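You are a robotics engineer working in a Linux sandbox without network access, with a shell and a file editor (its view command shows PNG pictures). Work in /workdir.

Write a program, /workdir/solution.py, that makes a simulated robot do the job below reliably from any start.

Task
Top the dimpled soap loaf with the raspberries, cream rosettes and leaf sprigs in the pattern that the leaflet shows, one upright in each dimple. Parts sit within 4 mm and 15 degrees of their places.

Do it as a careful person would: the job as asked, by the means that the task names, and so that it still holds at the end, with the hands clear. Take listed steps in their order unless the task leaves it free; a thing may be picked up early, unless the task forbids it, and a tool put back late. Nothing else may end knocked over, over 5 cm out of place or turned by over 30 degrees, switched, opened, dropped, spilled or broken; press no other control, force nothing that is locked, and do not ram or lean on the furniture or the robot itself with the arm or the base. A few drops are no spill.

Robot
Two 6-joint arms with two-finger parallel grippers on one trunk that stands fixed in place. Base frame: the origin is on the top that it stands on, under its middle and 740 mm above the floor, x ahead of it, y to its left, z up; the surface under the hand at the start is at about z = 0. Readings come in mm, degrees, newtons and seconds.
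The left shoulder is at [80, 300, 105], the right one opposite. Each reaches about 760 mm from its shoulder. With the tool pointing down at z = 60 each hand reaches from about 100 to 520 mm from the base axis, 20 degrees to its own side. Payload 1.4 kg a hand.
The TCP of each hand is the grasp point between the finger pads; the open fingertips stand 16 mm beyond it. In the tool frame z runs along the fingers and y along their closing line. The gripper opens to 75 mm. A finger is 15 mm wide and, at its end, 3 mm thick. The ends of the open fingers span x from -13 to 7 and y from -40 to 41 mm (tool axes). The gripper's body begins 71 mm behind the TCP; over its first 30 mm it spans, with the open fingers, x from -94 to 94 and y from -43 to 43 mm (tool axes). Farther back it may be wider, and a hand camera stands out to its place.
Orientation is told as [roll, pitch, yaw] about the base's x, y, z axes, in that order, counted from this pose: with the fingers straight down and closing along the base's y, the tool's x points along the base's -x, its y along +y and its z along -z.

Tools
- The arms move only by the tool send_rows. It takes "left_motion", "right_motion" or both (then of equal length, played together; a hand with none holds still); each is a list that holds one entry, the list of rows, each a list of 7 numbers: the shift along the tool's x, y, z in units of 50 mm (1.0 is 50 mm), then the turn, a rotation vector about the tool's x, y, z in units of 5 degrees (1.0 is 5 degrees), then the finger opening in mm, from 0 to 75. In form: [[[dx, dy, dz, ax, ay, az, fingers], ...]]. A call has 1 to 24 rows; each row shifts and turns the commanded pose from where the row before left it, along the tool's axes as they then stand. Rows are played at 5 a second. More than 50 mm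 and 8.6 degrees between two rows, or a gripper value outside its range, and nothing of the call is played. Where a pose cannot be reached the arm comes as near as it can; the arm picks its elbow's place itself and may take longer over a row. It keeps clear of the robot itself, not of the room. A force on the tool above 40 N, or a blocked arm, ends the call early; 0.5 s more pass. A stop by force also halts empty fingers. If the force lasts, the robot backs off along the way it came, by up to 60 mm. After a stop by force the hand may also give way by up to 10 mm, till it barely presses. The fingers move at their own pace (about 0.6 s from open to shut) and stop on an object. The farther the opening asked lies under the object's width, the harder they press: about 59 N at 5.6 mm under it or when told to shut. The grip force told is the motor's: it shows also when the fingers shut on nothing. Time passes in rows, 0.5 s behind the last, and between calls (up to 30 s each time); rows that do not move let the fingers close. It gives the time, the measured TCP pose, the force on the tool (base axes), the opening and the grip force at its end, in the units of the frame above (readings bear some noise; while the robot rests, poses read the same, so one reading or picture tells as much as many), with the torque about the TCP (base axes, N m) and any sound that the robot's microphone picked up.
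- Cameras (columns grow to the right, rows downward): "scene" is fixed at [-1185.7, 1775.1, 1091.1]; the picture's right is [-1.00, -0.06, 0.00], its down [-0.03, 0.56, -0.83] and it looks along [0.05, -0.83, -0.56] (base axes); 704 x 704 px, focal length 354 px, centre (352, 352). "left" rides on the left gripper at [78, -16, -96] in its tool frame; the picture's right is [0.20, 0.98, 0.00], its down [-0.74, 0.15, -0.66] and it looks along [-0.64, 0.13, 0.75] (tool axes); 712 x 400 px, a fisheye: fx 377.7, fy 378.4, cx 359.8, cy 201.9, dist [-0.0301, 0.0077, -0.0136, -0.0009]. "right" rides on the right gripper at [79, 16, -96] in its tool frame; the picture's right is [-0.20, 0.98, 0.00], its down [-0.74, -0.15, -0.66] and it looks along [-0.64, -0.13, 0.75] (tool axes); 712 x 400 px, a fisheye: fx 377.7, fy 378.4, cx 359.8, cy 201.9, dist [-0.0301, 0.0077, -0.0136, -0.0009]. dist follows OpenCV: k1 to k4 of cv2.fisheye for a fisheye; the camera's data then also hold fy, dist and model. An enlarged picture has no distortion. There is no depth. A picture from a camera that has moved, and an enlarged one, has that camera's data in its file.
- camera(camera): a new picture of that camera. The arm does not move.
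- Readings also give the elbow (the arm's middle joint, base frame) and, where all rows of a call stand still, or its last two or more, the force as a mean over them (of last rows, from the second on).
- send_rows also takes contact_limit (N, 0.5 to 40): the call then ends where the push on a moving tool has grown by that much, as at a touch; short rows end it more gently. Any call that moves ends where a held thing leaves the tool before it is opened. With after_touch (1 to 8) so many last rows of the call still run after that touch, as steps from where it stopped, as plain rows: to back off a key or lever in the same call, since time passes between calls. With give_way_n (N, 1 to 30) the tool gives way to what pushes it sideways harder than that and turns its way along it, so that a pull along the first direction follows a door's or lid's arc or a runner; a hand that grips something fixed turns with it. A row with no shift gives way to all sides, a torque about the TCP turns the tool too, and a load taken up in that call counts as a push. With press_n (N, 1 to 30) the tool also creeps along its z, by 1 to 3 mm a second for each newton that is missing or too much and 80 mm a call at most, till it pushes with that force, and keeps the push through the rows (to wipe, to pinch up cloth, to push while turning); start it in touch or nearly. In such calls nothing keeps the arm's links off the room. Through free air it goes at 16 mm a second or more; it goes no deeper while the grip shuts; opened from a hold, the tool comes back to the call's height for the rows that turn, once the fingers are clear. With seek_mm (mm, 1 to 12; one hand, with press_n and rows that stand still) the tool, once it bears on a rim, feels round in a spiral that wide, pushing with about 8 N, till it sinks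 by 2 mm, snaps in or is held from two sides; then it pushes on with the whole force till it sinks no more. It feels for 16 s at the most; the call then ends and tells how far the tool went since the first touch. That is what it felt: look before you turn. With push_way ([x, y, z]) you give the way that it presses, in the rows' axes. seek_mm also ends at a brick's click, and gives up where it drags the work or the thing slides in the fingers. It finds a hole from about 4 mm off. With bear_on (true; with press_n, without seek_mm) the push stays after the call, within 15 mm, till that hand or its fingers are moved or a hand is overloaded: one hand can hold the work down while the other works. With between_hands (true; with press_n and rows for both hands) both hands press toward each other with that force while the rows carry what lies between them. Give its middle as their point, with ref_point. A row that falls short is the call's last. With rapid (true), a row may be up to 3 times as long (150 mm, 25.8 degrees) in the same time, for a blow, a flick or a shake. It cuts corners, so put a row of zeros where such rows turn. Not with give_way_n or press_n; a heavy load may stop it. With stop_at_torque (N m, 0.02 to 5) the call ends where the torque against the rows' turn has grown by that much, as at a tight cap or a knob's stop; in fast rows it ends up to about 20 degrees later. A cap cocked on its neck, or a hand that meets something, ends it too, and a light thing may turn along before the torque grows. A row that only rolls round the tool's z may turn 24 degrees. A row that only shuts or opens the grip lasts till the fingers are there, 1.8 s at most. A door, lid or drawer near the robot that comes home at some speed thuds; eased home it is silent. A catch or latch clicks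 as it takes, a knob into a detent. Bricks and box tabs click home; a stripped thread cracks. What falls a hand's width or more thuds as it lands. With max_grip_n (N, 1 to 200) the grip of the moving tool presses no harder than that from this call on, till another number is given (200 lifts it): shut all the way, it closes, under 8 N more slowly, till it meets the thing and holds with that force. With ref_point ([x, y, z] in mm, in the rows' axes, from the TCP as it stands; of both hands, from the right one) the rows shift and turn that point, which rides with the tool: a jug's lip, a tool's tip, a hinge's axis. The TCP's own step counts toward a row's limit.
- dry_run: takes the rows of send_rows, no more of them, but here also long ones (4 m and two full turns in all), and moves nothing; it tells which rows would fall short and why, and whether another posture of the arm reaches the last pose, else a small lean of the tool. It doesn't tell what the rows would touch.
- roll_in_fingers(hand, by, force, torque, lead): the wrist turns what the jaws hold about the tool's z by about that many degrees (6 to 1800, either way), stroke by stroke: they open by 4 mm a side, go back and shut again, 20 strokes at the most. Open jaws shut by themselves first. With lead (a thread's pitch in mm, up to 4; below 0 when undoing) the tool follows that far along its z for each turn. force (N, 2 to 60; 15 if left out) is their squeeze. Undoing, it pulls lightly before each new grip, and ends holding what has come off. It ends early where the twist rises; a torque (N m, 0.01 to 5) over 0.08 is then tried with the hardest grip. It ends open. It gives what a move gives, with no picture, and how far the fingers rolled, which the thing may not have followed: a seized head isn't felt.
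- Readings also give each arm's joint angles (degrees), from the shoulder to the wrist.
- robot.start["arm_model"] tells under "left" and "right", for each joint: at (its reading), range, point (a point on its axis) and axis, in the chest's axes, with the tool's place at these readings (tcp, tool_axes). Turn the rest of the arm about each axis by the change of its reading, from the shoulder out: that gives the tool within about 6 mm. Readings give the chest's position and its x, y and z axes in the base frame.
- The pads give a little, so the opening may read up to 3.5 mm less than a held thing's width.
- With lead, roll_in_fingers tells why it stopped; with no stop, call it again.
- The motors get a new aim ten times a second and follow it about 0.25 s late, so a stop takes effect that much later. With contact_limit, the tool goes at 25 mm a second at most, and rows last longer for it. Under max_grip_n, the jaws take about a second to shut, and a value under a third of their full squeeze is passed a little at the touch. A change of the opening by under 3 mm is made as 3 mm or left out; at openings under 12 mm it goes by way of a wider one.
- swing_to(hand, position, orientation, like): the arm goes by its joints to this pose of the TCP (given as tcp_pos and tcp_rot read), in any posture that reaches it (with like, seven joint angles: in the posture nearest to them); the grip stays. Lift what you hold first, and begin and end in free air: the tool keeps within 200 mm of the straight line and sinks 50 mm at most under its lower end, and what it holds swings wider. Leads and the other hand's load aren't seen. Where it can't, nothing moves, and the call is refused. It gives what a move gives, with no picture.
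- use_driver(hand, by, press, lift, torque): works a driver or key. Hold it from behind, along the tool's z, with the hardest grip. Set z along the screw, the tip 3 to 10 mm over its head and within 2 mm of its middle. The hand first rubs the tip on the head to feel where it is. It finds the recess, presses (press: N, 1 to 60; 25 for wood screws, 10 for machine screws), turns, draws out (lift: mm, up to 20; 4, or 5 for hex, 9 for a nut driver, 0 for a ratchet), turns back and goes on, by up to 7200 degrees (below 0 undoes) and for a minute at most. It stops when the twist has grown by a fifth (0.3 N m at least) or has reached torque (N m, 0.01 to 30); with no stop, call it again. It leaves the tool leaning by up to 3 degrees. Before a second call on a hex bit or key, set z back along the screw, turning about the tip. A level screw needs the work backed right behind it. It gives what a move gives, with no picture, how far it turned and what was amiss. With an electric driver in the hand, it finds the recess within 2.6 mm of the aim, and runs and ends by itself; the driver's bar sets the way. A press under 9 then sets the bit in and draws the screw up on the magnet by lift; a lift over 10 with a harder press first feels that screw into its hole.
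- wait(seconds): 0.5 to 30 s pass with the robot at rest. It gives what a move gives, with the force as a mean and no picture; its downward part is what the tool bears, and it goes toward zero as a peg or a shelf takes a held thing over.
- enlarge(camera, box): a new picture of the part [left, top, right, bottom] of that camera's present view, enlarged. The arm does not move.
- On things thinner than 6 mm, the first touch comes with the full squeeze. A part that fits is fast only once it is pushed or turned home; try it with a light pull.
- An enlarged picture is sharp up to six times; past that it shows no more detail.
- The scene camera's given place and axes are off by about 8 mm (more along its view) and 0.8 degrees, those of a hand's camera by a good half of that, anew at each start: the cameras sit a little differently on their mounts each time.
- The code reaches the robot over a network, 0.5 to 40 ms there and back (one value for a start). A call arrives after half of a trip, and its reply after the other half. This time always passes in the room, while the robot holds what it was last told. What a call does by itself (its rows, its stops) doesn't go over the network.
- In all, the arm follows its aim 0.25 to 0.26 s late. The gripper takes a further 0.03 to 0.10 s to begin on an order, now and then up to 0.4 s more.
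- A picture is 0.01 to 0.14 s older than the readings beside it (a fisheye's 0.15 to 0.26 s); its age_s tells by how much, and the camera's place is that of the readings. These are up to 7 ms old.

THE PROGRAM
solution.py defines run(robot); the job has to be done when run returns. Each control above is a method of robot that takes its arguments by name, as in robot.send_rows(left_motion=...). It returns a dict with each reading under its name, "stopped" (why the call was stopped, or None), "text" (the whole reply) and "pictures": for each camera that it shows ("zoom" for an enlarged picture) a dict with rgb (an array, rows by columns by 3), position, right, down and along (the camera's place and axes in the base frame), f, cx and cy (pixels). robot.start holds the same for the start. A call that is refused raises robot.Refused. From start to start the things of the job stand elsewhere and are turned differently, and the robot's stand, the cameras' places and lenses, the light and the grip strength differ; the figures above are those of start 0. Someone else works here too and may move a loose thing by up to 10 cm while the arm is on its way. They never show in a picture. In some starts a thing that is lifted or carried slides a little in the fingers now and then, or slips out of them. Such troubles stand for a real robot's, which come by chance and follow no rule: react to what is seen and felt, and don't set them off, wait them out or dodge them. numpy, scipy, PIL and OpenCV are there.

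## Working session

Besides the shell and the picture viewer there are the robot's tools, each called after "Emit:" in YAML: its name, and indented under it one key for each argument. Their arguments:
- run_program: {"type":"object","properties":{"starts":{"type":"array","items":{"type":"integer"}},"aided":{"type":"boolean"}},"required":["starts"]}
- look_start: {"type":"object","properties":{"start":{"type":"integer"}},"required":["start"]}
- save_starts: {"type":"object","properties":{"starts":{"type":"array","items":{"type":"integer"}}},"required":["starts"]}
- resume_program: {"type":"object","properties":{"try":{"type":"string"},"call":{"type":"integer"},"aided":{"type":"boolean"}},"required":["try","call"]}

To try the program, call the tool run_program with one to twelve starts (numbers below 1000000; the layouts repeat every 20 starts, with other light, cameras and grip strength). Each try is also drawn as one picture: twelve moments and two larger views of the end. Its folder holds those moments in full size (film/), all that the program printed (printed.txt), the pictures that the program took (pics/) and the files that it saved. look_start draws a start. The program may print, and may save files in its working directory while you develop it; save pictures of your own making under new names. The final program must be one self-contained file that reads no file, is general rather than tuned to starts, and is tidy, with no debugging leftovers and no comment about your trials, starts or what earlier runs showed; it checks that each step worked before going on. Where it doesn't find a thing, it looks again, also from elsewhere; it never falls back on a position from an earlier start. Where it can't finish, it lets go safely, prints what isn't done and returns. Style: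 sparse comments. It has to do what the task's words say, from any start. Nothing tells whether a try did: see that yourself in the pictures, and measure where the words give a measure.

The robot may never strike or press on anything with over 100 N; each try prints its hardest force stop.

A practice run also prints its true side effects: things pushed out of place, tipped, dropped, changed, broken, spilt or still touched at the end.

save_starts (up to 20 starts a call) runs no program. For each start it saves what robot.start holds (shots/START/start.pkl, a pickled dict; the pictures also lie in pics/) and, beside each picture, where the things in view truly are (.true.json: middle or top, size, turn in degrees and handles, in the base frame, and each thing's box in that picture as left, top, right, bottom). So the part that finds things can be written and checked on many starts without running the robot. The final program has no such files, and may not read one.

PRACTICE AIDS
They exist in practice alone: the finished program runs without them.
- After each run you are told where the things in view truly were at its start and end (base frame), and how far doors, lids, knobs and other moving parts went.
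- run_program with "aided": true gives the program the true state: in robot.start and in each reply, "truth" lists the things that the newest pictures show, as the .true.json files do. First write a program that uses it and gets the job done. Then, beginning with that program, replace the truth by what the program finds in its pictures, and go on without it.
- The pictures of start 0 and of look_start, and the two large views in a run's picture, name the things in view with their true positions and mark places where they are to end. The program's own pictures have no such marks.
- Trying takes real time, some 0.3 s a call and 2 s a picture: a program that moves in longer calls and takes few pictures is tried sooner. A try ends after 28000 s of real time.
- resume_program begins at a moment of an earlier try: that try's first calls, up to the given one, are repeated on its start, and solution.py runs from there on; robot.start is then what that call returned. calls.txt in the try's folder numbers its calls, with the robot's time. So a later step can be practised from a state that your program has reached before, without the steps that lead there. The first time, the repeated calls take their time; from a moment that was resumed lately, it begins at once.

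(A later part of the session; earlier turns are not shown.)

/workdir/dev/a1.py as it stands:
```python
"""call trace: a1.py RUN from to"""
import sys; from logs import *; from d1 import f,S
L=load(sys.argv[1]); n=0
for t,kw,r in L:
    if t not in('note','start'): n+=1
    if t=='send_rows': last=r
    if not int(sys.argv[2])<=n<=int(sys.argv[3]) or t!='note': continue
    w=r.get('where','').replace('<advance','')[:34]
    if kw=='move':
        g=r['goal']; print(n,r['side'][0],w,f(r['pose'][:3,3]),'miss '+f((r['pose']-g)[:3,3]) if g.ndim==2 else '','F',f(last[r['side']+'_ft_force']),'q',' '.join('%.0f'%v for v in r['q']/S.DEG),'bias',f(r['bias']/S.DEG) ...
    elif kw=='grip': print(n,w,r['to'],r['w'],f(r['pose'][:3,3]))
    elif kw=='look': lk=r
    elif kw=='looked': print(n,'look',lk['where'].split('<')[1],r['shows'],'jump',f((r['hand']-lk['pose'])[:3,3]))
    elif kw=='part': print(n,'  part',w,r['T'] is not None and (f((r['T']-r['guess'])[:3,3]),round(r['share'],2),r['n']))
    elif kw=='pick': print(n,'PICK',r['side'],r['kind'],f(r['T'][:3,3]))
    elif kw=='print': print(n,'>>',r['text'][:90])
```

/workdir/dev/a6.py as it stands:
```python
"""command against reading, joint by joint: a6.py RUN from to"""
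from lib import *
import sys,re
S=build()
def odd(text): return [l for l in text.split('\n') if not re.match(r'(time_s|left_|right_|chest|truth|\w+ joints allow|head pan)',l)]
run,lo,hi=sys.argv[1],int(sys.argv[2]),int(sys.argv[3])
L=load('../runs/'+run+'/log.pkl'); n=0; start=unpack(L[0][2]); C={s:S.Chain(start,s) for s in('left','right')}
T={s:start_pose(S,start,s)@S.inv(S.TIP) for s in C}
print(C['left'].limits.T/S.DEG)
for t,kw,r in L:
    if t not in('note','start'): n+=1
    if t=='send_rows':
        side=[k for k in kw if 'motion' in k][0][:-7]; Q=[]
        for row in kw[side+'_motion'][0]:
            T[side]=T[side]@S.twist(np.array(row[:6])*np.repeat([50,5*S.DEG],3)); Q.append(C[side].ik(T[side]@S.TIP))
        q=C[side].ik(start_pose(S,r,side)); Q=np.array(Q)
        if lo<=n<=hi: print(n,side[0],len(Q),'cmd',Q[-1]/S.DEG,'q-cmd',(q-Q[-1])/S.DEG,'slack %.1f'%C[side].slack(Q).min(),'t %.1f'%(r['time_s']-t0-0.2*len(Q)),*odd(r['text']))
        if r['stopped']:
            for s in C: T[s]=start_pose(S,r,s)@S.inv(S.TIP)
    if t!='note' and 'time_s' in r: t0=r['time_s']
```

Emit:
run_program:
  starts: [84,85,86,87,88,89,90,91,93,94,96,98]
  aided: true

```text
start 84: the program ran to its end; ended at 1253 s after 714 calls; force stops 0; side effects: none; picture: runs/021_start84/film.png
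truly, at the start (base frame, mm): dimpled soap loaf middle [269.0, 40.0, 44.0], turned -110.0 degrees; raspberry embed middle [222.0, 379.0, 14.0], turned -88.0 degrees; raspberry embed middle [320.0, 285.0, 14.0], turned -170.0 degrees; raspberry embed middle [268.0, 380.0, 14.0], turned 53.0 degrees; raspberry embed middle [269.0, 334.0, 14.0], turned 100.0 degrees; raspberry embed middle [271.0, 288.0, 14.0], turned 147.0 degrees; raspberry embed middle [314.0, 382.0, 14.0], turned -166.0 degrees; raspberry embed middle [315.0, 336.0, 14.0], turned -119.0 degrees; cream rosette middle [223.0, -199.0, 15.0], turned -90.0 degrees; cream rosette middle [223.0, -245.0, 15.0], turned -43.0 degrees; cream rosette middle [223.0, -291.0, 15.0], turned 4.0 degrees; cream rosette middle [269.0, -199.0, 15.0], turned 51.0 degrees; cream rosette middle [269.0, -245.0, 15.0], turned 98.0 degrees; cream rosette middle [269.0, -291.0, 15.0], turned 145.0 degrees; leaf sprig middle [355.0, -283.0, 17.0], turned 10.0 degrees; leaf sprig middle [315.0, -245.0, 17.0], turned -43.0 degrees
truly, at the end (base frame, mm): dimpled soap loaf middle [269.0, 40.0, 44.0], turned -110.0 degrees; raspberry embed middle [314.0, 160.0, 83.0], turned -42.0 degrees; raspberry embed middle [283.0, 80.0, 83.0], turned -8.0 degrees; raspberry embed middle [254.0, 1.0, 83.0], turned 27.0 degrees; raspberry embed middle [265.0, 108.0, 83.0], turned 146.0 degrees; raspberry embed middle [315.0, 91.0, 83.0], turned -147.0 degrees; cream rosette middle [251.0, 69.0, 84.0], turned -105.0 degrees; cream rosette middle [298.0, 119.0, 84.0], turned 63.0 degrees; cream rosette middle [332.0, 128.0, 84.0], turned -78.0 degrees; cream rosette middle [287.0, 11.0, 84.0], turned 49.0 degrees; leaf sprig middle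 [237.0, 28.0, 86.0], turned 10.0 degrees; leaf sprig middle [303.0, 50.0, 86.0], turned -32.0 degrees; leaf sprig middle [282.0, 148.0, 86.0], turned 101.0 degrees; leaf sprig middle [270.0, 39.0, 86.0], turned 132.0 degrees; raspberry tray middle [269.0, 334.0, 6.0], turned -88.0 degrees; rosette tray middle [292.0, -245.0, 6.0], turned -90.0 degrees
[234] forced drop of raspberry at [293. 215. 108.]
[410] forced drop of cream rosette at [ 293. -114.  107.]
[549] forced drop of leaf sprig at [308. -75. 105.]
[714] real 2482 s, cpu 118 s, 2429 entries

start 85: the program ran to its end; ended at 1414 s after 667 calls; force stops 0; side effects: none; picture: runs/021_start85/film.png
truly, at the start (base frame, mm): dimpled soap loaf middle [312.0, -119.0, 44.0], turned 154.0 degrees; raspberry embed middle [132.0, 111.0, 14.0], turned 143.0 degrees; raspberry embed middle [165.0, 78.0, 14.0], turned -170.0 degrees; raspberry embed middle [207.0, 118.0, 14.0], turned -159.0 degrees; raspberry embed middle [166.0, 162.0, 14.0], turned -67.0 degrees; cream rosette middle [472.0, -294.0, 15.0], turned -47.0 degrees; cream rosette middle [504.0, -328.0, 15.0], turned 0.0 degrees; cream rosette middle [535.0, -361.0, 15.0], turned 47.0 degrees; cream rosette middle [506.0, -263.0, 15.0], turned 94.0 degrees; cream rosette middle [537.0, -296.0, 15.0], turned 141.0 degrees; cream rosette middle [569.0, -330.0, 15.0], turned -172.0 degrees; leaf sprig middle [540.0, -231.0, 17.0], turned -47.0 degrees; leaf sprig middle [571.0, -265.0, 17.0], turned 0.0 degrees; leaf sprig middle [619.0, -283.0, 17.0], turned -43.0 degrees; leaf sprig middle [574.0, -200.0, 17.0], turned 94.0 degrees; leaf sprig middle [605.0, -234.0, 17.0], turned 141.0 degrees
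truly, at the end (base frame, mm): dimpled soap loaf middle [312.0, -119.0, 44.0], turned 154.0 degrees; raspberry embed middle [379.0, -121.0, 83.0], turned -41.0 degrees; raspberry embed middle [348.0, -137.0, 83.0], turned -61.0 degrees; raspberry embed middle [266.0, -68.0, 83.0], turned 37.0 degrees; raspberry embed middle [424.0, -172.0, 83.0], turned 8.0 degrees; raspberry embed middle [274.0, -100.0, 83.0], turned 107.0 degrees; raspberry embed middle [244.0, -115.0, 83.0], turned 149.0 degrees; raspberry embed middle [197.0, -65.0, 83.0], turned 131.0 degrees; raspberry embed middle [356.0, -169.0, 83.0], turned -123.0 degrees; cream rosette middle [229.0, -48.0, 84.0], turned 8.0 degrees; cream rosette middle [237.0, -82.0, 84.0], turned 65.0 degrees; cream rosette middle [281.0, -134.0, 84.0], turned 123.0 degrees; cream rosette middle [343.0, -103.0, 84.0], turned -175.0 degrees; cream rosette middle [388.0, -155.0, 84.0], turned -173.0 degrees; leaf sprig middle [206.0, -97.0, 86.0], turned -19.0 degrees; leaf sprig middle [305.0, -85.0, 86.0], turned 52.0 degrees
[265] forced drop of raspberry at [217.  10. 109.]
[282] a raspberry doesn't look as expected
[415] forced drop of cream rosette at [ 476. -215.  107.]
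[615] no part can be brought to its dimple
[633] no part can be brought to its dimple
[652] no part can be brought to its dimple
[667] Not topped: dimples 1
[667] real 2980 s, cpu 492 s, 2276 entries

start 86: the program ran to its end; ended at 1198 s after 677 calls; force stops 0; side effects: none; picture: runs/021_start86/film.png
truly, at the start (base frame, mm): dimpled soap loaf middle [198.0, -15.0, 44.0], turned -103.0 degrees; raspberry embed middle [222.0, 331.0, 14.0], turned 51.0 degrees; raspberry embed middle [279.0, 238.0, 14.0], turned 80.0 degrees; raspberry embed middle [222.0, 239.0, 14.0], turned 145.0 degrees; raspberry embed middle [268.0, 331.0, 14.0], turned -168.0 degrees; raspberry embed middle [268.0, 285.0, 14.0], turned -121.0 degrees; cream rosette middle [173.0, -249.0, 15.0], turned -90.0 degrees; cream rosette middle [173.0, -295.0, 15.0], turned -43.0 degrees; cream rosette middle [304.0, -346.0, 15.0], turned -43.0 degrees; cream rosette middle [219.0, -249.0, 15.0], turned 51.0 degrees; cream rosette middle [219.0, -295.0, 15.0], turned 98.0 degrees; cream rosette middle [219.0, -341.0, 15.0], turned 145.0 degrees; leaf sprig middle [265.0, -249.0, 17.0], turned -90.0 degrees; leaf sprig middle [265.0, -295.0, 17.0], turned -43.0 degrees; leaf sprig middle [174.0, -341.0, 17.0], turned -129.0 degrees; leaf sprig middle [311.0, -249.0, 17.0], turned 51.0 degrees
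truly, at the end (base frame, mm): dimpled soap loaf middle [198.0, -15.0, 44.0], turned -103.0 degrees; raspberry embed middle [172.0, -138.0, 83.0], turned -112.0 degrees; raspberry embed middle [211.0, -81.0, 83.0], turned 100.0 degrees; cream rosette middle [179.0, -98.0, 84.0], turned 133.0 degrees; leaf sprig middle [167.0, -30.0, 86.0], turned -94.0 degrees; leaf sprig middle [195.0, 92.0, 86.0], turned -43.0 degrees; leaf sprig middle [202.0, -125.0, 86.0], turned -45.0 degrees; leaf sprig middle [270.0, -37.0, 13.0], turned 92.0 degrees; rosette tray middle [243.0, -295.0, 6.0], turned -90.0 degrees; topping leaflet middle [479.0, -56.0, 133.0], turned -95.0 degrees; raspberry tray middle [222.0, 285.0, 6.0], turned -90.0 degrees
[97] a raspberry doesn't look as expected
[257] forced drop of raspberry at [239. 159. 109.]
[415] forced drop of cream rosette at [ 218. -193.  108.]
[621] forced drop of leaf sprig at [256. -34. 108.]
[669] the left arm fell short
[670] the left arm can't follow its path
[671] the left arm can't follow its path
[672] the left arm can't follow its path
[673] the left arm can't follow its path
[674] the left arm can't follow its path
[675] the left arm can't follow its path
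[676] the left arm can't follow its path
[677] Not topped: dimples 10
[677] Not inspected: dimples 1, 2, 3, 4, 5, 6, 7, 8, 9, 11, 12, 13, 14, 15, 16, 17, 18, 19
[677] real 2445 s, cpu 121 s, 2034 entries

start 87: the program ran to its end; ended at 1349 s after 735 calls; force stops 0; side effects: none; picture: runs/021_start87/film.png
truly, at the start (base frame, mm): dimpled soap loaf middle [184.0, 39.0, 44.0], turned -71.0 degrees; raspberry embed middle [225.0, 375.0, 14.0], turned 55.0 degrees; raspberry embed middle [228.0, 329.0, 14.0], turned 102.0 degrees; raspberry embed middle [231.0, 284.0, 14.0], turned 149.0 degrees; raspberry embed middle [271.0, 378.0, 14.0], turned -164.0 degrees; raspberry embed middle [279.0, 299.0, 14.0], turned -145.0 degrees; cream rosette middle [173.0, -199.0, 15.0], turned -90.0 degrees; cream rosette middle [173.0, -245.0, 15.0], turned -43.0 degrees; cream rosette middle [173.0, -291.0, 15.0], turned 4.0 degrees; cream rosette middle [219.0, -199.0, 15.0], turned 51.0 degrees; cream rosette middle [219.0, -245.0, 15.0], turned 98.0 degrees; cream rosette middle [219.0, -291.0, 15.0], turned 145.0 degrees; leaf sprig middle [265.0, -199.0, 17.0], turned -90.0 degrees; leaf sprig middle [265.0, -245.0, 17.0], turned -43.0 degrees; leaf sprig middle [265.0, -291.0, 17.0], turned 4.0 degrees; leaf sprig middle [304.0, -192.0, 17.0], turned 3.0 degrees
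truly, at the end (base frame, mm): dimpled soap loaf middle [184.0, 39.0, 44.0], turned -71.0 degrees; raspberry embed middle [188.0, 106.0, 83.0], turned -72.0 degrees; raspberry embed middle [225.0, -79.0, 83.0], turned -154.0 degrees; raspberry embed middle [180.0, -29.0, 83.0], turned 1.0 degrees; raspberry embed middle [230.0, -11.0, 83.0], turned 62.0 degrees; raspberry embed middle [197.0, 0.0, 83.0], turned 78.0 degrees; raspberry embed middle [171.0, 78.0, 83.0], turned 111.0 degrees; raspberry embed middle [139.0, 90.0, 83.0], turned -146.0 degrees; cream rosette middle [151.0, 50.0, 84.0], turned -114.0 degrees; cream rosette middle [192.0, -70.0, 84.0], turned 139.0 degrees; cream rosette middle [156.0, 117.0, 84.0], turned 114.0 degrees; cream rosette middle [211.0, -42.0, 84.0], turned 84.0 degrees; cream rosette middle [215.0, 28.0, 84.0], turned 133.0 degrees; leaf sprig middle [184.0, 39.0, 86.0], turned -36.0 degrees; leaf sprig middle [203.0, 66.0, 86.0], turned -4.0 degrees; leaf sprig middle [124.0, 129.0, 86.0], turned -11.0 degrees
[194] forced drop of raspberry at [188. 223. 108.]
[353] forced drop of cream rosette at [ 176. -144.  108.]
[583] forced drop of leaf sprig at [ 249. -126.  108.]
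[683] new stand tray1 [ 243.4 -240.2    1.6]
[735] real 2592 s, cpu 126 s, 2479 entries

start 88: the program ran to its end; ended at 1176 s after 677 calls; force stops 0; side effects: none; picture: runs/021_start88/film.png
truly, at the start (base frame, mm): dimpled soap loaf middle [225.0, -100.0, 44.0], turned -103.0 degrees; raspberry embed middle [261.0, 230.0, 14.0], turned 54.0 degrees; raspberry embed middle [263.0, 184.0, 14.0], turned 101.0 degrees; raspberry embed middle [266.0, 138.0, 14.0], turned 148.0 degrees; raspberry embed middle [307.0, 233.0, 14.0], turned -165.0 degrees; raspberry embed middle [309.0, 187.0, 14.0], turned -118.0 degrees; cream rosette middle [226.0, -337.0, 15.0], turned -90.0 degrees; cream rosette middle [226.0, -383.0, 15.0], turned -43.0 degrees; cream rosette middle [226.0, -429.0, 15.0], turned 4.0 degrees; cream rosette middle [272.0, -338.0, 15.0], turned 51.0 degrees; cream rosette middle [272.0, -384.0, 15.0], turned 98.0 degrees; cream rosette middle [272.0, -430.0, 15.0], turned 145.0 degrees; leaf sprig middle [318.0, -338.0, 17.0], turned -90.0 degrees; leaf sprig middle [318.0, -384.0, 17.0], turned -43.0 degrees; leaf sprig middle [318.0, -430.0, 17.0], turned 4.0 degrees; leaf sprig middle [361.0, -433.0, 17.0], turned 67.0 degrees
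truly, at the end (base frame, mm): dimpled soap loaf middle [225.0, -100.0, 44.0], turned -103.0 degrees; raspberry embed middle [184.0, -154.0, 83.0], turned -116.0 degrees; raspberry embed middle [238.0, -168.0, 83.0], turned -100.0 degrees; raspberry embed middle [197.0, -221.0, 83.0], turned -37.0 degrees; raspberry embed middle [216.0, -140.0, 83.0], turned -5.0 degrees; raspberry embed middle [235.0, -58.0, 83.0], turned 66.0 degrees; raspberry embed middle [213.0, -32.0, 83.0], turned 156.0 degrees; raspberry embed middle [254.0, 20.0, 83.0], turned -132.0 degrees; raspberry embed middle [265.0, -45.0, 83.0], turned -148.0 degrees; cream rosette middle [275.0, -4.0, 84.0], turned -59.0 degrees; cream rosette middle [245.0, -19.0, 84.0], turned 36.0 degrees; cream rosette middle [205.0, -74.0, 84.0], turned 79.0 degrees; cream rosette middle [248.0, -127.0, 84.0], turned 105.0 degrees; cream rosette middle [206.0, -182.0, 84.0], turned -144.0 degrees; leaf sprig middle [224.0, 8.0, 86.0], turned 68.0 degrees; leaf sprig middle [256.0, -87.0, 86.0], turned 6.0 degrees
[213] forced drop of raspberry at [245.  74. 108.]
[274] a raspberry doesn't look as expected
[391] forced drop of cream rosette at [ 200. -286.  109.]
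[461] a cream rosette doesn't look as expected
[575] forced drop of leaf sprig at [ 251. -228.  108.]
[618] a leaf sprig doesn't look as expected
[677] real 2331 s, cpu 106 s, 2337 entries

start 89: the program ran to its end; ended at 1259 s after 692 calls; force stops 0; side effects: none; picture: runs/021_start89/film.png
truly, at the start (base frame, mm): dimpled soap loaf middle [331.0, 53.0, 44.0], turned -88.0 degrees; raspberry embed middle [270.0, 352.0, 14.0], turned 139.0 degrees; raspberry embed middle [371.0, 286.0, 14.0], turned 70.0 degrees; raspberry embed middle [271.0, 290.0, 14.0], turned 5.0 degrees; raspberry embed middle [315.0, 383.0, 14.0], turned 52.0 degrees; raspberry embed middle [316.0, 337.0, 14.0], turned 99.0 degrees; raspberry embed middle [317.0, 291.0, 14.0], turned 146.0 degrees; raspberry embed middle [361.0, 384.0, 14.0], turned -167.0 degrees; raspberry embed middle [362.0, 338.0, 14.0], turned -120.0 degrees; cream rosette middle [273.0, -199.0, 15.0], turned -90.0 degrees; cream rosette middle [273.0, -245.0, 15.0], turned -43.0 degrees; cream rosette middle [273.0, -291.0, 15.0], turned 4.0 degrees; cream rosette middle [319.0, -199.0, 15.0], turned 51.0 degrees; cream rosette middle [319.0, -245.0, 15.0], turned 98.0 degrees; cream rosette middle [319.0, -291.0, 15.0], turned 145.0 degrees; leaf sprig middle [365.0, -199.0, 17.0], turned -90.0 degrees
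truly, at the end (base frame, mm): dimpled soap loaf middle [331.0, 53.0, 44.0], turned -88.0 degrees; raspberry embed middle [305.0, -10.0, 83.0], turned 105.0 degrees; raspberry embed middle [300.0, 115.0, 83.0], turned 58.0 degrees; raspberry embed middle [329.0, 96.0, 83.0], turned -5.0 degrees; raspberry embed middle [332.0, 12.0, 83.0], turned 46.0 degrees; raspberry embed middle [359.0, -8.0, 83.0], turned 121.0 degrees; raspberry embed middle [355.0, 117.0, 83.0], turned 175.0 degrees; raspberry embed middle [327.0, 180.0, 83.0], turned -30.0 degrees; cream rosette middle [354.0, 159.0, 84.0], turned -44.0 degrees; cream rosette middle [308.0, -53.0, 84.0], turned -156.0 degrees; cream rosette middle [328.0, 137.0, 84.0], turned 20.0 degrees; cream rosette middle [358.0, 33.0, 84.0], turned 102.0 degrees; cream rosette middle [303.0, 74.0, 84.0], turned 157.0 degrees; leaf sprig middle [331.0, 53.0, 86.0], turned -56.0 degrees; leaf sprig middle [357.0, 74.0, 86.0], turned -3.0 degrees; leaf sprig middle [300.0, 156.0, 86.0], turned 28.0 degrees
[192] forced drop of raspberry at [360. 232. 108.]
[254] a raspberry doesn't look as expected
[371] the right hand was stopped: stopped in row 6 (right hand): the held thing left the tool; the commanded pose is now the measured one
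[394] forced drop of cream rosette at [ 292. -129.  109.]
[612] forced drop of leaf sprig at [ 356. -129.  107.]
[630] a leaf sprig doesn't look as expected
[692] real 2500 s, cpu 115 s, 2402 entries

start 90: the program ran to its end; ended at 1268 s after 720 calls; force stops 0; side effects: none; picture: runs/021_start90/film.png
truly, at the start (base frame, mm): dimpled soap loaf middle [237.0, -13.0, 44.0], turned -101.0 degrees; raspberry embed middle [236.0, 329.0, 14.0], turned -94.0 degrees; raspberry embed middle [233.0, 283.0, 14.0], turned -47.0 degrees; raspberry embed middle [282.0, 326.0, 14.0], turned 47.0 degrees; raspberry embed middle [279.0, 280.0, 14.0], turned 94.0 degrees; raspberry embed middle [276.0, 234.0, 14.0], turned 141.0 degrees; raspberry embed middle [328.0, 322.0, 14.0], turned -172.0 degrees; raspberry embed middle [332.0, 256.0, 14.0], turned 172.0 degrees; cream rosette middle [223.0, -249.0, 15.0], turned -90.0 degrees; cream rosette middle [223.0, -295.0, 15.0], turned -43.0 degrees; cream rosette middle [223.0, -341.0, 15.0], turned 4.0 degrees; cream rosette middle [269.0, -249.0, 15.0], turned 51.0 degrees; cream rosette middle [269.0, -295.0, 15.0], turned 98.0 degrees; cream rosette middle [269.0, -341.0, 15.0], turned 145.0 degrees; leaf sprig middle [315.0, -249.0, 17.0], turned -90.0 degrees; leaf sprig middle [315.0, -295.0, 17.0], turned -43.0 degrees
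truly, at the end (base frame, mm): dimpled soap loaf middle [237.0, -13.0, 44.0], turned -101.0 degrees; raspberry embed middle [198.0, -69.0, 83.0], turned -136.0 degrees; raspberry embed middle [214.0, -135.0, 83.0], turned -136.0 degrees; raspberry embed middle [252.0, -80.0, 83.0], turned -47.0 degrees; raspberry embed middle [244.0, 30.0, 83.0], turned -16.0 degrees; raspberry embed middle [229.0, -53.0, 83.0], turned 40.0 degrees; raspberry embed middle [223.0, 55.0, 83.0], turned 122.0 degrees; raspberry embed middle [274.0, 44.0, 83.0], turned 168.0 degrees; raspberry embed middle [259.0, 111.0, 83.0], turned -88.0 degrees; cream rosette middle [214.0, 13.0, 84.0], turned -81.0 degrees; cream rosette middle [282.0, 85.0, 84.0], turned 15.0 degrees; cream rosette middle [252.0, 69.0, 84.0], turned 85.0 degrees; cream rosette middle [221.0, -96.0, 84.0], turned 90.0 degrees; cream rosette middle [261.0, -39.0, 84.0], turned 121.0 degrees; cream rosette middle [192.0, -111.0, 84.0], turned 160.0 degrees; leaf sprig middle [268.0, 2.0, 86.0], turned -82.0 degrees
[247] forced drop of raspberry at [241. 168. 107.]
[394] forced drop of cream rosette at [ 240. -200.  109.]
[617] forced drop of leaf sprig at [ 270. -172.  109.]
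[657] a leaf sprig doesn't look as expected
[669] the right arm fell short
[720] real 2622 s, cpu 135 s, 2486 entries

start 91: the program ran to its end; ended at 2468 s after 1266 calls; force stops 0; side effects: none; picture: runs/021_start91/film.png
truly, at the start (base frame, mm): dimpled soap loaf middle [230.0, -17.0, 44.0], turned -49.0 degrees; raspberry embed middle [219.0, 323.0, 14.0], turned -89.0 degrees; raspberry embed middle [265.0, 324.0, 14.0], turned 52.0 degrees; raspberry embed middle [323.0, 228.0, 14.0], turned -132.0 degrees; raspberry embed middle [267.0, 232.0, 14.0], turned 146.0 degrees; raspberry embed middle [311.0, 325.0, 14.0], turned -167.0 degrees; raspberry embed middle [312.0, 279.0, 14.0], turned -120.0 degrees; cream rosette middle [223.0, -249.0, 15.0], turned -90.0 degrees; cream rosette middle [223.0, -295.0, 15.0], turned -43.0 degrees; cream rosette middle [223.0, -341.0, 15.0], turned 4.0 degrees; cream rosette middle [269.0, -249.0, 15.0], turned 51.0 degrees; cream rosette middle [311.0, -254.0, 15.0], turned -24.0 degrees; cream rosette middle [269.0, -341.0, 15.0], turned 145.0 degrees; leaf sprig middle [355.0, -355.0, 17.0], turned -119.0 degrees; leaf sprig middle [315.0, -295.0, 17.0], turned -43.0 degrees; leaf sprig middle [315.0, -341.0, 17.0], turned 4.0 degrees
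truly, at the end (base frame, mm): dimpled soap loaf middle [230.0, -17.0, 44.0], turned -49.0 degrees; raspberry embed middle [312.0, -111.0, 83.0], turned -168.0 degrees; raspberry embed middle [250.0, -81.0, 83.0], turned -162.0 degrees; raspberry embed middle [257.0, -47.0, 83.0], turned -35.0 degrees; raspberry embed middle [290.0, -46.0, 83.0], turned 46.0 degrees; cream rosette middle [278.0, -114.0, 84.0], turned -82.0 degrees; cream rosette middle [265.0, -15.0, 84.0], turned 91.0 degrees; cream rosette middle [285.0, -81.0, 84.0], turned 9.0 degrees; cream rosette middle [196.0, -19.0, 84.0], turned -139.0 degrees; leaf sprig middle [229.0, -17.0, 86.0], turned -21.0 degrees; leaf sprig middle [236.0, 16.0, 86.0], turned 64.0 degrees; leaf sprig middle [224.0, -51.0, 86.0], turned 84.0 degrees; leaf sprig middle [319.0, -78.0, 86.0], turned 53.0 degrees; rosette tray middle [292.0, -295.0, 6.0], turned -90.0 degrees; raspberry tray middle [266.0, 278.0, 6.0], turned -89.0 degrees
[227] a raspberry doesn't look as expected
[267] forced drop of raspberry at [186. 139. 108.]
[512] forced drop of cream rosette at [ 223. -115.  108.]
[616] a cream rosette doesn't look as expected
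[745] forced drop of leaf sprig at [ 282. -179.  110.]
[789] a leaf sprig doesn't look as expected
[809] a leaf sprig doesn't look as expected
[863] a leaf sprig doesn't look as expected
[931] a leaf sprig doesn't look as expected
[948] a leaf sprig doesn't look as expected
[1190] unseat 0 W suspect
[1266] real 4363 s, cpu 233 s, 4488 entries

start 93: the program ran to its end; ended at 1528 s after 744 calls; force stops 0; side effects: none; picture: runs/021_start93/film.png
truly, at the start (base frame, mm): dimpled soap loaf middle [227.0, 2.0, 44.0], turned 146.0 degrees; raspberry embed middle [226.0, 331.0, 14.0], turned -90.0 degrees; raspberry embed middle [226.0, 285.0, 14.0], turned -43.0 degrees; raspberry embed middle [226.0, 239.0, 14.0], turned 4.0 degrees; raspberry embed middle [272.0, 331.0, 14.0], turned 51.0 degrees; raspberry embed middle [272.0, 285.0, 14.0], turned 98.0 degrees; raspberry embed middle [272.0, 239.0, 14.0], turned 145.0 degrees; raspberry embed middle [318.0, 331.0, 14.0], turned -168.0 degrees; raspberry embed middle [318.0, 268.0, 14.0], turned -62.0 degrees; cream rosette middle [223.0, -249.0, 15.0], turned -90.0 degrees; cream rosette middle [223.0, -295.0, 15.0], turned -43.0 degrees; cream rosette middle [223.0, -341.0, 15.0], turned 4.0 degrees; cream rosette middle [269.0, -249.0, 15.0], turned 51.0 degrees; cream rosette middle [269.0, -295.0, 15.0], turned 98.0 degrees; cream rosette middle [269.0, -341.0, 15.0], turned 145.0 degrees; leaf sprig middle [315.0, -249.0, 17.0], turned -90.0 degrees
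truly, at the end (base frame, mm): dimpled soap loaf middle [227.0, 2.0, 44.0], turned 146.0 degrees; raspberry embed middle [265.0, -55.0, 83.0], turned 170.0 degrees; raspberry embed middle [332.0, -67.0, 83.0], turned -118.0 degrees; raspberry embed middle [159.0, 16.0, 83.0], turned -66.0 degrees; raspberry embed middle [294.0, -10.0, 83.0], turned -79.0 degrees; raspberry embed middle [261.0, -21.0, 83.0], turned 55.0 degrees; raspberry embed middle [192.0, 26.0, 83.0], turned -120.0 degrees; cream rosette middle [258.0, 13.0, 84.0], turned -62.0 degrees; cream rosette middle [299.0, -78.0, 84.0], turned 46.0 degrees; cream rosette middle [195.0, -10.0, 84.0], turned -150.0 degrees; cream rosette middle [297.0, -45.0, 84.0], turned -165.0 degrees; leaf sprig middle [226.0, 2.0, 86.0], turned -48.0 degrees; leaf sprig middle [224.0, 36.0, 86.0], turned 85.0 degrees; leaf sprig middle [328.0, -34.0, 86.0], turned -16.0 degrees; leaf sprig middle [230.0, -32.0, 86.0], turned -174.0 degrees; rosette tray middle [292.0, -295.0, 6.0], turned -90.0 degrees
[210] forced drop of raspberry at [261.  56. 107.]
[372] the right hand was stopped: stopped in row 6 (right hand): the held thing left the tool; the commanded pose is now the measured one
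[430] a cream rosette doesn't look as expected
[479] forced drop of cream rosette at [245. -94. 108.]
[635] forced drop of leaf sprig at [ 329. -152.  107.]
[694] no part can be brought to its dimple
[744] real 3338 s, cpu 612 s, 2753 entries

start 94: the program ran to its end; ended at 1273 s after 707 calls; force stops 0; side effects: none; picture: runs/021_start94/film.png
truly, at the start (base frame, mm): dimpled soap loaf middle [228.0, 61.0, 44.0], turned -84.0 degrees; raspberry embed middle [226.0, 381.0, 14.0], turned -90.0 degrees; raspberry embed middle [213.0, 324.0, 14.0], turned -4.0 degrees; raspberry embed middle [226.0, 289.0, 14.0], turned 4.0 degrees; raspberry embed middle [272.0, 381.0, 14.0], turned 51.0 degrees; raspberry embed middle [272.0, 335.0, 14.0], turned 98.0 degrees; raspberry embed middle [272.0, 289.0, 14.0], turned 145.0 degrees; raspberry embed middle [318.0, 381.0, 14.0], turned -168.0 degrees; raspberry embed middle [318.0, 335.0, 14.0], turned -121.0 degrees; cream rosette middle [223.0, -291.0, 15.0], turned 4.0 degrees; cream rosette middle [269.0, -199.0, 15.0], turned 51.0 degrees; cream rosette middle [269.0, -245.0, 15.0], turned 98.0 degrees; cream rosette middle [269.0, -291.0, 15.0], turned 145.0 degrees; leaf sprig middle [315.0, -199.0, 17.0], turned -90.0 degrees; leaf sprig middle [315.0, -245.0, 17.0], turned -43.0 degrees; leaf sprig middle [315.0, -291.0, 17.0], turned 4.0 degrees
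truly, at the end (base frame, mm): dimpled soap loaf middle [228.0, 61.0, 44.0], turned -84.0 degrees; raspberry embed middle [209.0, -6.0, 83.0], turned -138.0 degrees; raspberry embed middle [260.0, 2.0, 83.0], turned -56.0 degrees; raspberry embed middle [241.0, -64.0, 83.0], turned -86.0 degrees; raspberry embed middle [224.0, 101.0, 83.0], turned -28.0 degrees; raspberry embed middle [214.0, 187.0, 83.0], turned -58.0 degrees; raspberry embed middle [232.0, 20.0, 83.0], turned 98.0 degrees; raspberry embed middle [250.0, 126.0, 83.0], turned 162.0 degrees; raspberry embed middle [196.0, 120.0, 83.0], turned -151.0 degrees; cream rosette middle [199.0, 79.0, 84.0], turned -103.0 degrees; cream rosette middle [220.0, 143.0, 84.0], turned 34.0 degrees; cream rosette middle [243.0, 168.0, 84.0], turned -165.0 degrees; cream rosette middle [211.0, -47.0, 84.0], turned 169.0 degrees; cream rosette middle [237.0, -24.0, 84.0], turned 132.0 degrees; cream rosette middle [257.0, 42.0, 84.0], turned -171.0 degrees; leaf sprig middle [228.0, 61.0, 86.0], turned -46.0 degrees
[85] a raspberry doesn't look as expected
[196] forced drop of raspberry at [267. 241. 109.]
[440] forced drop of cream rosette at [ 226. -119.  107.]
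[613] forced drop of leaf sprig at [ 289. -113.  109.]
[652] a leaf sprig doesn't look as expected
[707] real 2576 s, cpu 119 s, 2403 entries

start 96: the program ran to its end; ended at 1415 s after 795 calls; force stops 0; side effects: none; picture: runs/021_start96/film.png
truly, at the start (base frame, mm): dimpled soap loaf middle [256.0, -9.0, 44.0], turned -72.0 degrees; raspberry embed middle [234.0, 317.0, 14.0], turned -90.0 degrees; raspberry embed middle [234.0, 271.0, 14.0], turned -43.0 degrees; raspberry embed middle [233.0, 225.0, 14.0], turned 4.0 degrees; raspberry embed middle [280.0, 316.0, 14.0], turned 51.0 degrees; raspberry embed middle [330.0, 226.0, 14.0], turned 136.0 degrees; raspberry embed middle [279.0, 224.0, 14.0], turned 145.0 degrees; raspberry embed middle [326.0, 316.0, 14.0], turned -168.0 degrees; raspberry embed middle [326.0, 270.0, 14.0], turned -121.0 degrees; cream rosette middle [223.0, -249.0, 15.0], turned -90.0 degrees; cream rosette middle [223.0, -295.0, 15.0], turned -43.0 degrees; cream rosette middle [223.0, -341.0, 15.0], turned 4.0 degrees; cream rosette middle [269.0, -249.0, 15.0], turned 51.0 degrees; cream rosette middle [286.0, -298.0, 15.0], turned -173.0 degrees; cream rosette middle [355.0, -250.0, 15.0], turned -117.0 degrees; leaf sprig middle [315.0, -249.0, 17.0], turned -90.0 degrees
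truly, at the end (base frame, mm): dimpled soap loaf middle [256.0, -9.0, 44.0], turned -71.0 degrees; raspberry embed middle [295.0, -127.0, 83.0], turned -177.0 degrees; raspberry embed middle [251.0, -76.0, 83.0], turned 3.0 degrees; raspberry embed middle [299.0, -60.0, 83.0], turned -4.0 degrees; raspberry embed middle [268.0, -47.0, 83.0], turned -13.0 degrees; raspberry embed middle [216.0, 111.0, 83.0], turned -29.0 degrees; raspberry embed middle [211.0, 43.0, 83.0], turned 171.0 degrees; raspberry embed middle [243.0, 32.0, 83.0], turned 137.0 degrees; raspberry embed middle [262.0, 60.0, 83.0], turned -116.0 degrees; cream rosette middle [263.0, -117.0, 84.0], turned -69.0 degrees; cream rosette middle [248.0, 98.0, 84.0], turned 26.0 degrees; cream rosette middle [229.0, 70.0, 84.0], turned 77.0 degrees; cream rosette middle [223.0, 2.0, 84.0], turned 87.0 degrees; cream rosette middle [288.0, -21.0, 84.0], turned -136.0 degrees; cream rosette middle [282.0, -88.0, 84.0], turned -99.0 degrees; leaf sprig middle [255.0, -10.0, 86.0], turned -49.0 degrees
[270] forced drop of raspberry at [264. 174. 107.]
[287] a raspberry doesn't look as expected
[403] forced drop of cream rosette at [208. -75. 108.]
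[419] a cream rosette doesn't look as expected
[514] a cream rosette doesn't look as expected
[630] forced drop of leaf sprig at [ 331. -167.  107.]
[669] a leaf sprig doesn't look as expected
[736] unseat 16 L suspect
[795] real 2801 s, cpu 147 s, 3210 entries

start 98: the program ran to its end; ended at 1508 s after 834 calls; force stops 0; side effects: none; picture: runs/021_start98/film.png
truly, at the start (base frame, mm): dimpled soap loaf middle [209.0, 46.0, 44.0], turned -67.0 degrees; raspberry embed middle [262.0, 279.0, 14.0], turned 107.0 degrees; raspberry embed middle [214.0, 372.0, 14.0], turned 55.0 degrees; raspberry embed middle [260.0, 375.0, 14.0], turned -164.0 degrees; raspberry embed middle [263.0, 329.0, 14.0], turned -117.0 degrees; cream rosette middle [302.0, -298.0, 15.0], turned 89.0 degrees; cream rosette middle [219.0, -199.0, 15.0], turned 51.0 degrees; cream rosette middle [219.0, -245.0, 15.0], turned 98.0 degrees; cream rosette middle [219.0, -291.0, 15.0], turned 145.0 degrees; leaf sprig middle [265.0, -199.0, 17.0], turned -90.0 degrees; leaf sprig middle [265.0, -245.0, 17.0], turned -43.0 degrees; leaf sprig middle [265.0, -291.0, 17.0], turned 4.0 degrees; leaf sprig middle [311.0, -199.0, 17.0], turned 51.0 degrees; leaf sprig middle [311.0, -245.0, 17.0], turned 98.0 degrees; rosette tray middle [242.0, -245.0, 6.0], turned -90.0 degrees; raspberry tray middle [217.0, 326.0, 6.0], turned -86.0 degrees
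truly, at the end (base frame, mm): dimpled soap loaf middle [209.0, 46.0, 44.0], turned -67.0 degrees; raspberry embed middle [258.0, -68.0, 83.0], turned -82.0 degrees; raspberry embed middle [224.0, 8.0, 83.0], turned -35.0 degrees; raspberry embed middle [209.0, -22.0, 83.0], turned -60.0 degrees; raspberry embed middle [256.0, -2.0, 83.0], turned 130.0 degrees; raspberry embed middle [192.0, 85.0, 83.0], turned 113.0 degrees; cream rosette middle [241.0, -32.0, 84.0], turned 35.0 degrees; cream rosette middle [225.0, -61.0, 84.0], turned -165.0 degrees; cream rosette middle [242.0, 37.0, 84.0], turned 64.0 degrees; cream rosette middle [175.0, 55.0, 84.0], turned 101.0 degrees; leaf sprig middle [208.0, 47.0, 86.0], turned -33.0 degrees; leaf sprig middle [226.0, 76.0, 86.0], turned -28.0 degrees; leaf sprig middle [193.0, 16.0, 86.0], turned 76.0 degrees; leaf sprig middle [275.0, -41.0, 86.0], turned 174.0 degrees; raspberry tray middle [216.0, 328.0, 6.0], turned -86.0 degrees; rosette tray middle [242.0, -245.0, 6.0], turned -90.0 degrees
[185] forced drop of raspberry at [209. 203. 106.]
[470] forced drop of cream rosette at [ 228. -137.  104.]
[512] a cream rosette doesn't look as expected
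[625] forced drop of leaf sprig at [ 233. -136.  107.]
[667] a leaf sprig doesn't look as expected
[731] unseat 13 L suspect
[834] real 2898 s, cpu 156 s, 3243 entries
```

```bash
cd /workdir/dev; python z1.py '021*'; python k1.py ../runs/021_start86 600 700 | cut -c1-120; python a1.py ../runs/021_start86 660 677 | cut -c1-170; python a6.py 021_start86 666 672 | cut -c1-250; echo; python k1.py ../runs/021_start85 400 700 | cut -c1-120
```

```text
021_start84 unseen [13] odd [] max off 2.5
021_start85 unseen [0, 2, 9] odd [] max off 2.6
021_start86 unseen [9, 13] odd ['R12 t18 off2.3 z85 @667'] max off 2.4
021_start87 unseen [] odd [] max off 1.7
021_start88 unseen [9, 13] odd [] max off 2.8
021_start89 unseen [2, 13] odd [] max off 1.8
021_start90 unseen [13] odd [] max off 2.1
021_start91 unseen [13] odd [] max off 1.9
021_start93 unseen [] odd [] max off 2.5
021_start94 unseen [2, 5, 13, 16] odd [] max off 2.0
021_start96 unseen [16] odd ['R14 t0 off3.0 z83 @794'] max off 3.0
021_start98 unseen [13] odd [] max off 2.5
621 >> forced drop of leaf sprig at [256. -34. 108.]
636  examined L (259 -31 10) -> (258 -33 10) t0 y90 kept 3 true (270 -37 13) t0
667 pick l L (258 -33 10) t0 y90 tilt -20
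669 >> the left arm fell short
669 pick r L (258 -33 10) t0 y90 tilt -20
670 >> the left arm can't follow its path
670 pick l L (258 -33 10) t0 y90 tilt -20
671 >> the left arm can't follow its path
671 pick r L (258 -33 10) t0 y90 tilt -20
672 >> the left arm can't follow its path
672 pick l L (258 -33 10) t0 y90 tilt -20
673 >> the left arm can't follow its path
673 pick r L (258 -33 10) t0 y90 tilt -20
674 >> the left arm can't follow its path
674 pick r L (258 -33 10) t0 y90 tilt -20
675 >> the left arm can't follow its path
675 pick l L (258 -33 10) t0 y90 tilt -20
676 >> the left arm can't follow its path
677 >> Not topped: dimples 10
677 >> Not inspected: dimples 1, 2, 3, 4, 5, 6, 7, 8, 9, 11, 12, 13, 14, 15, 
660 r reach<lower<place (194.5 -118.9 87.4) miss ( 0.8  1.3  0.1) F ( 0.4  0.2  0.5) q 49 -1 96 84 -2 14 bias ( 0.2  0.5 -0.6  0.1 -0.2  0.6)
661 r reach<lower<place (194.1 -119.5 87.4) miss ( 0.5  0.6  0.1) F ( 0.6  0.5 -0.1) q 49 -1 96 84 -2 14 bias ( 0.2  0.5 -0.7  0.0 -0.2  0.6)
662 r lower<place (192.7 -121.3 84.6) miss (-0.1 -0.5  1.0) F ( 0.2  1.2  0.3) q 49 -1 97 83 -2 14 bias ( 0.2  0.5 -0.7  0.0 -0.2  0.6)
663 r reach<lower<place (190.1 -123.2 83.2) miss ( 0.3  0.1  1.1) F ( 1.2  0.2  0.0) q 49 -1 98 83 -2 14 bias ( 0.2  0.7 -0.9  0.2 -0.2  0.5)
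664 r reach<lower<place (190.4 -122.9 82.6) miss ( 0.6  0.3  0.5) F ( 1.2  0.7  0.9) q 49 -1 98 83 -2 14 bias ( 0.2  0.8 -1.0  0.3 -0.2  0.5)
665 place 26.9 26.9 (189.5 -124.0 82.2)
666 r place (189.7 -123.8 113.7) miss ( 0.2  0.2 -0.5) F ( 0.4 -0.6 -1.0) q 49 -3 92 89 -2 14 bias ( 0.1  0.8 -1.0  0.3 -0.1  0.5)
667 look place ['loaf'] jump (-0.5 -0.2 -0.3)
667   part locate<place ('(-0.3 -1.8  0.0)', np.float64(1.0), 88)
667 PICK left 2 (258.0 -32.9  0.0)
668 r travel<park<employ<approach<pick (206.4 -397.0 142.7)  F ( 0.4  0.6  0.4) q -36 -24 101 88 -4 -8 bias ( 0.2  0.6 -0.8  0.3 -0.1  0.6)
669 >> the left arm fell short
669 PICK right 2 (258.0 -32.9  0.0)
670 >> the left arm can't follow its path
670 PICK left 2 (258.0 -32.9  0.0)
671 >> the left arm can't follow its path
671 PICK right 2 (258.0 -32.9  0.0)
672 >> the left arm can't follow its path
672 PICK left 2 (258.0 -32.9  0.0)
673 >> the left arm can't follow its path
673 PICK right 2 (258.0 -32.9  0.0)
674 >> the left arm can't follow its path
674 PICK right 2 (258.0 -32.9  0.0)
675 >> the left arm can't follow its path
675 PICK left 2 (258.0 -32.9  0.0)
676 >> the left arm can't follow its path
677 >> Not topped: dimples 10
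677 >> Not inspected: dimples 1, 2, 3, 4, 5, 6, 7, 8, 9, 11, 12, 13, 14, 15, 16, 17, 18, 19
[[-140.0  -88.0  -11.8  -74.2  -88.0 -118.0]
 [ 140.0  118.0  161.2  101.8   88.0  118.0]]
666 r 6 cmd [48.7 -3.5 92.8 89.5 -1.6 13.3] q-cmd [ 0.1  0.9 -0.6 -0.1 -0.1  0.6] slack 12.3 t 0.5
668 r 16 cmd [-36.8 -24.2 101.4  87.8  -4.2  -8.5] q-cmd [ 0.5 -0.0 -0.1  0.5  0.1  0.7] slack 10.9 t 2.0
669 l 16 cmd [-46.9  39.5  43.9 101.8  18.0 -61.3] q-cmd [-0.1 -0.6  1.2 -5.1 -0.6 -0.3] slack -0.0 t 0.6
670 l 20 cmd [ 32.2 -20.4  89.8  92.8  -2.2   8.3] q-cmd [-79.1  59.7 -45.3   4.0  19.8 -69.7] slack -5.0 t -1.9 left hand out of reach, approached as far as the arm can: row 1 (row 1: joint 4 at its end (1 is at the shoulder); short by 7.0 mm and 0.
671 l 7 cmd [ 34.3 -20.4  90.4  93.3  -5.4   9.5] q-cmd [-81.3  59.7 -46.1   3.5  23.3 -71.0] slack 4.8 t 0.8 left hand out of reach, approached as far as the arm can: row 1 (row 1: joint 4 at its end (1 is at the shoulder); short by 7.0 mm and 0.0 d
672 l 20 cmd [ 104.9   38.1    0.0  105.8   43.6   55.6] q-cmd [-151.9    0.8   44.5   -9.1  -25.6 -117.2] slack -29.7 t -1.8 left hand out of reach, approached as far as the arm can: row 1 (row 1: joint 4 at its end (1 is at the shoulder); short by 

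415 >> forced drop of cream rosette at [ 476. -215.  107.]
429  examined W (477 -213 10) -> (475 -214 10) t0 y-2 kept 4 true (466 -211 11) t0
615 >> no part can be brought to its dimple
633  examined W (475 -214 10) -> (475 -213 9) t101 y82 kept 7 true (466 -211 11) t0
633 >> no part can be brought to its dimple
652  examined W (475 -213 9) -> (475 -214 10) t0 y-172 kept 7 true (466 -211 11) t0
652 >> no part can be brought to its dimple
666  examined W (475 -214 10) -> (475 -214 10) t0 y162 kept 6 true (466 -211 11) t0
667 >> Not topped: dimples 1
```

```bash
cd /workdir/dev; python k1.py ../runs/021_start91 | cut -c1-110; echo; python k1.py ../runs/021_start93 630 750| cut -c1-110
```

```text
227  forgot R (316 322 14) t0 y-151 true (311 325 14) t0
227 >> a raspberry doesn't look as expected share 0.00 true (311 325 14) t0
239  examined R (219 328 14) -> (219 328 14) t0 y131 kept 4 true (214 330 14) t0
267 >> forced drop of raspberry at [186. 139. 108.]
281  examined W (175 -259 10) -> (175 -259 10) t0 y-177 GONE 3 true -
289  examined W (223 -250 14) -> (222 -253 14) t0 y-174 kept 3 true (223 -249 15) t0
299  examined R (219 109 10) -> (219 107 9) t101 y-119 kept 3 true (216 111 9) t104
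345 pick l R (219 107 9) t101 y-119 tilt -20
358   to (250 220 4)
372  examined R (250 220 14) -> (252 219 13) t101 y125 kept 3 true (248 222 13) t104
372 pick l R (252 219 13) t101 y125 tilt -0
384   to (290 140 0)
398  examined R (290 140 10) -> (292 138 9) t101 y142 kept 3 true (289 142 9) t104
398 pick l R (292 138 9) t101 y142 tilt 34
411   to (250 220 4)
426  examined R (250 220 14) -> (250 221 14) t0 y38 kept 3 true (246 224 14) t0
512 >> forced drop of cream rosette at [ 223. -115.  108.]
529  examined W (224 -113 10) -> (224 -113 10) t0 y129 kept 6 true (222 -110 11) t0
610 pick l W (224 -113 10) t0 y129 tilt -20
616 >> a cream rosette doesn't look as expected share 0.00 true (222 -110 11) t0
631  examined W (224 -113 10) -> (224 -113 10) t0 y65 kept 6 true (222 -110 11) t0
631 pick l W (224 -113 10) t0 y65 tilt -20
745 >> forced drop of leaf sprig at [ 282. -179.  110.]
765  examined L (269 -192 10) -> (265 -185 9) t101 y-66 kept 3 true -
786 pick r L (265 -185 9) t101 y-66 tilt -34
789  forgot L (265 -185 9) t101 y-66 true -
789 >> a leaf sprig doesn't look as expected share 0.00 true -
806  examined L (267 -194 10) -> (267 -186 9) t101 y-66 kept 3 true (267 -187 13) t180
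806 pick r L (267 -186 9) t101 y-66 tilt -34
809  forgot L (267 -186 9) t101 y-66 true (267 -187 13) t180
809 >> a leaf sprig doesn't look as expected share 0.00 true (267 -187 13) t180
819  examined L (269 -191 10) -> (273 -188 9) t101 y-166 kept 3 true -
819 pick r L (273 -188 9) t101 y-166 tilt 28
830   to (330 -260 4)
845  examined L (330 -260 14) -> (330 -260 14) t0 y0 GONE 3 true (334 -255 17) t180
857  examined L (335 -259 14) -> (333 -262 13) t101 y-96 kept 3 true (334 -255 17) t180
857 pick r L (333 -262 13) t101 y-96 tilt -34
863  forgot L (332 -261 13) t101 y-104 true (334 -255 17) t180
863 >> a leaf sprig doesn't look as expected share 0.00 true (334 -255 17) t180
885  examined L (334 -263 14) -> (334 -263 14) t0 y99 GONE 7 true (334 -255 17) t180
904  examined L (336 -260 14) -> (332 -263 13) t101 y89 kept 7 true (334 -255 17) t180
904 pick r L (332 -263 13) t101 y89 tilt 10
915   to (290 -300 4)
928  examined L (290 -300 14) -> (293 -295 13) t101 y-154 kept 3 true (290 -294 17) t180
928 pick r L (293 -295 13) t101 y-154 tilt -0
931  forgot L (293 -295 13) t101 y-154 true (290 -294 17) t180
931 >> a leaf sprig doesn't look as expected share 0.00 true (290 -294 17) t180
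945  examined L (290 -299 14) -> (289 -298 13) t101 y-23 kept 3 true (290 -294 17) t180
945 pick r L (289 -298 13) t101 y-23 tilt -28
948  forgot L (289 -298 13) t101 y-23 true (290 -294 17) t180
948 >> a leaf sprig doesn't look as expected share 0.00 true (290 -294 17) t180
980  examined L (290 -297 14) -> (287 -303 13) t101 y83 kept 7 true (290 -294 17) t180
980 pick r L (287 -303 13) t101 y83 tilt -0
991   to (170 -140 0)
1012  examined L (170 -140 10) -> (170 -140 10) t0 y0 GONE 6 true -
1043  examined L (166 -138 10) -> (174 -139 9) t101 y-86 kept 7 true -
1043 pick r L (174 -139 9) t101 y-86 tilt 10
1057   to (290 -300 4)
1071  examined L (290 -300 14) -> (287 -290 13) t101 y-99 kept 3 true (288 -292 17) t180
1071 pick r L (287 -290 13) t101 y-99 tilt 40
1084   to (250 -340 4)
1098  examined L (250 -340 14) -> (247 -345 13) t101 y100 kept 3 true (249 -340 14) t90
1098 pick r L (247 -345 13) t101 y100 tilt 40
1110   to (290 -300 4)
1124  examined L (290 -300 14) -> (290 -300 14) t0 y161 kept 3 true (292 -296 17) t0
1190 >> unseat 0 W suspect
1203  examined W (279 -118 83) -> (277 -118 83) t0 y-76 kept 6 true (277 -114 86) t13
1203 pick r W (277 -118 83) t0 y-76 tilt -0
1216   to (290 -260 4)

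635 >> forced drop of leaf sprig at [ 329. -152.  107.]
646  examined L (339 -171 10) -> (338 -172 10) t0 y167 kept 3 true (338 -164 13) t0
646 pick r L (338 -172 10) t0 y167 tilt -0
694 >> no part can be brought to its dimple
700  examined W (245 -92 10) -> (246 -94 10) t0 y126 kept 3 true (242 -87 11) t0
700 pick l W (246 -94 10) t0 y126 tilt -10
```

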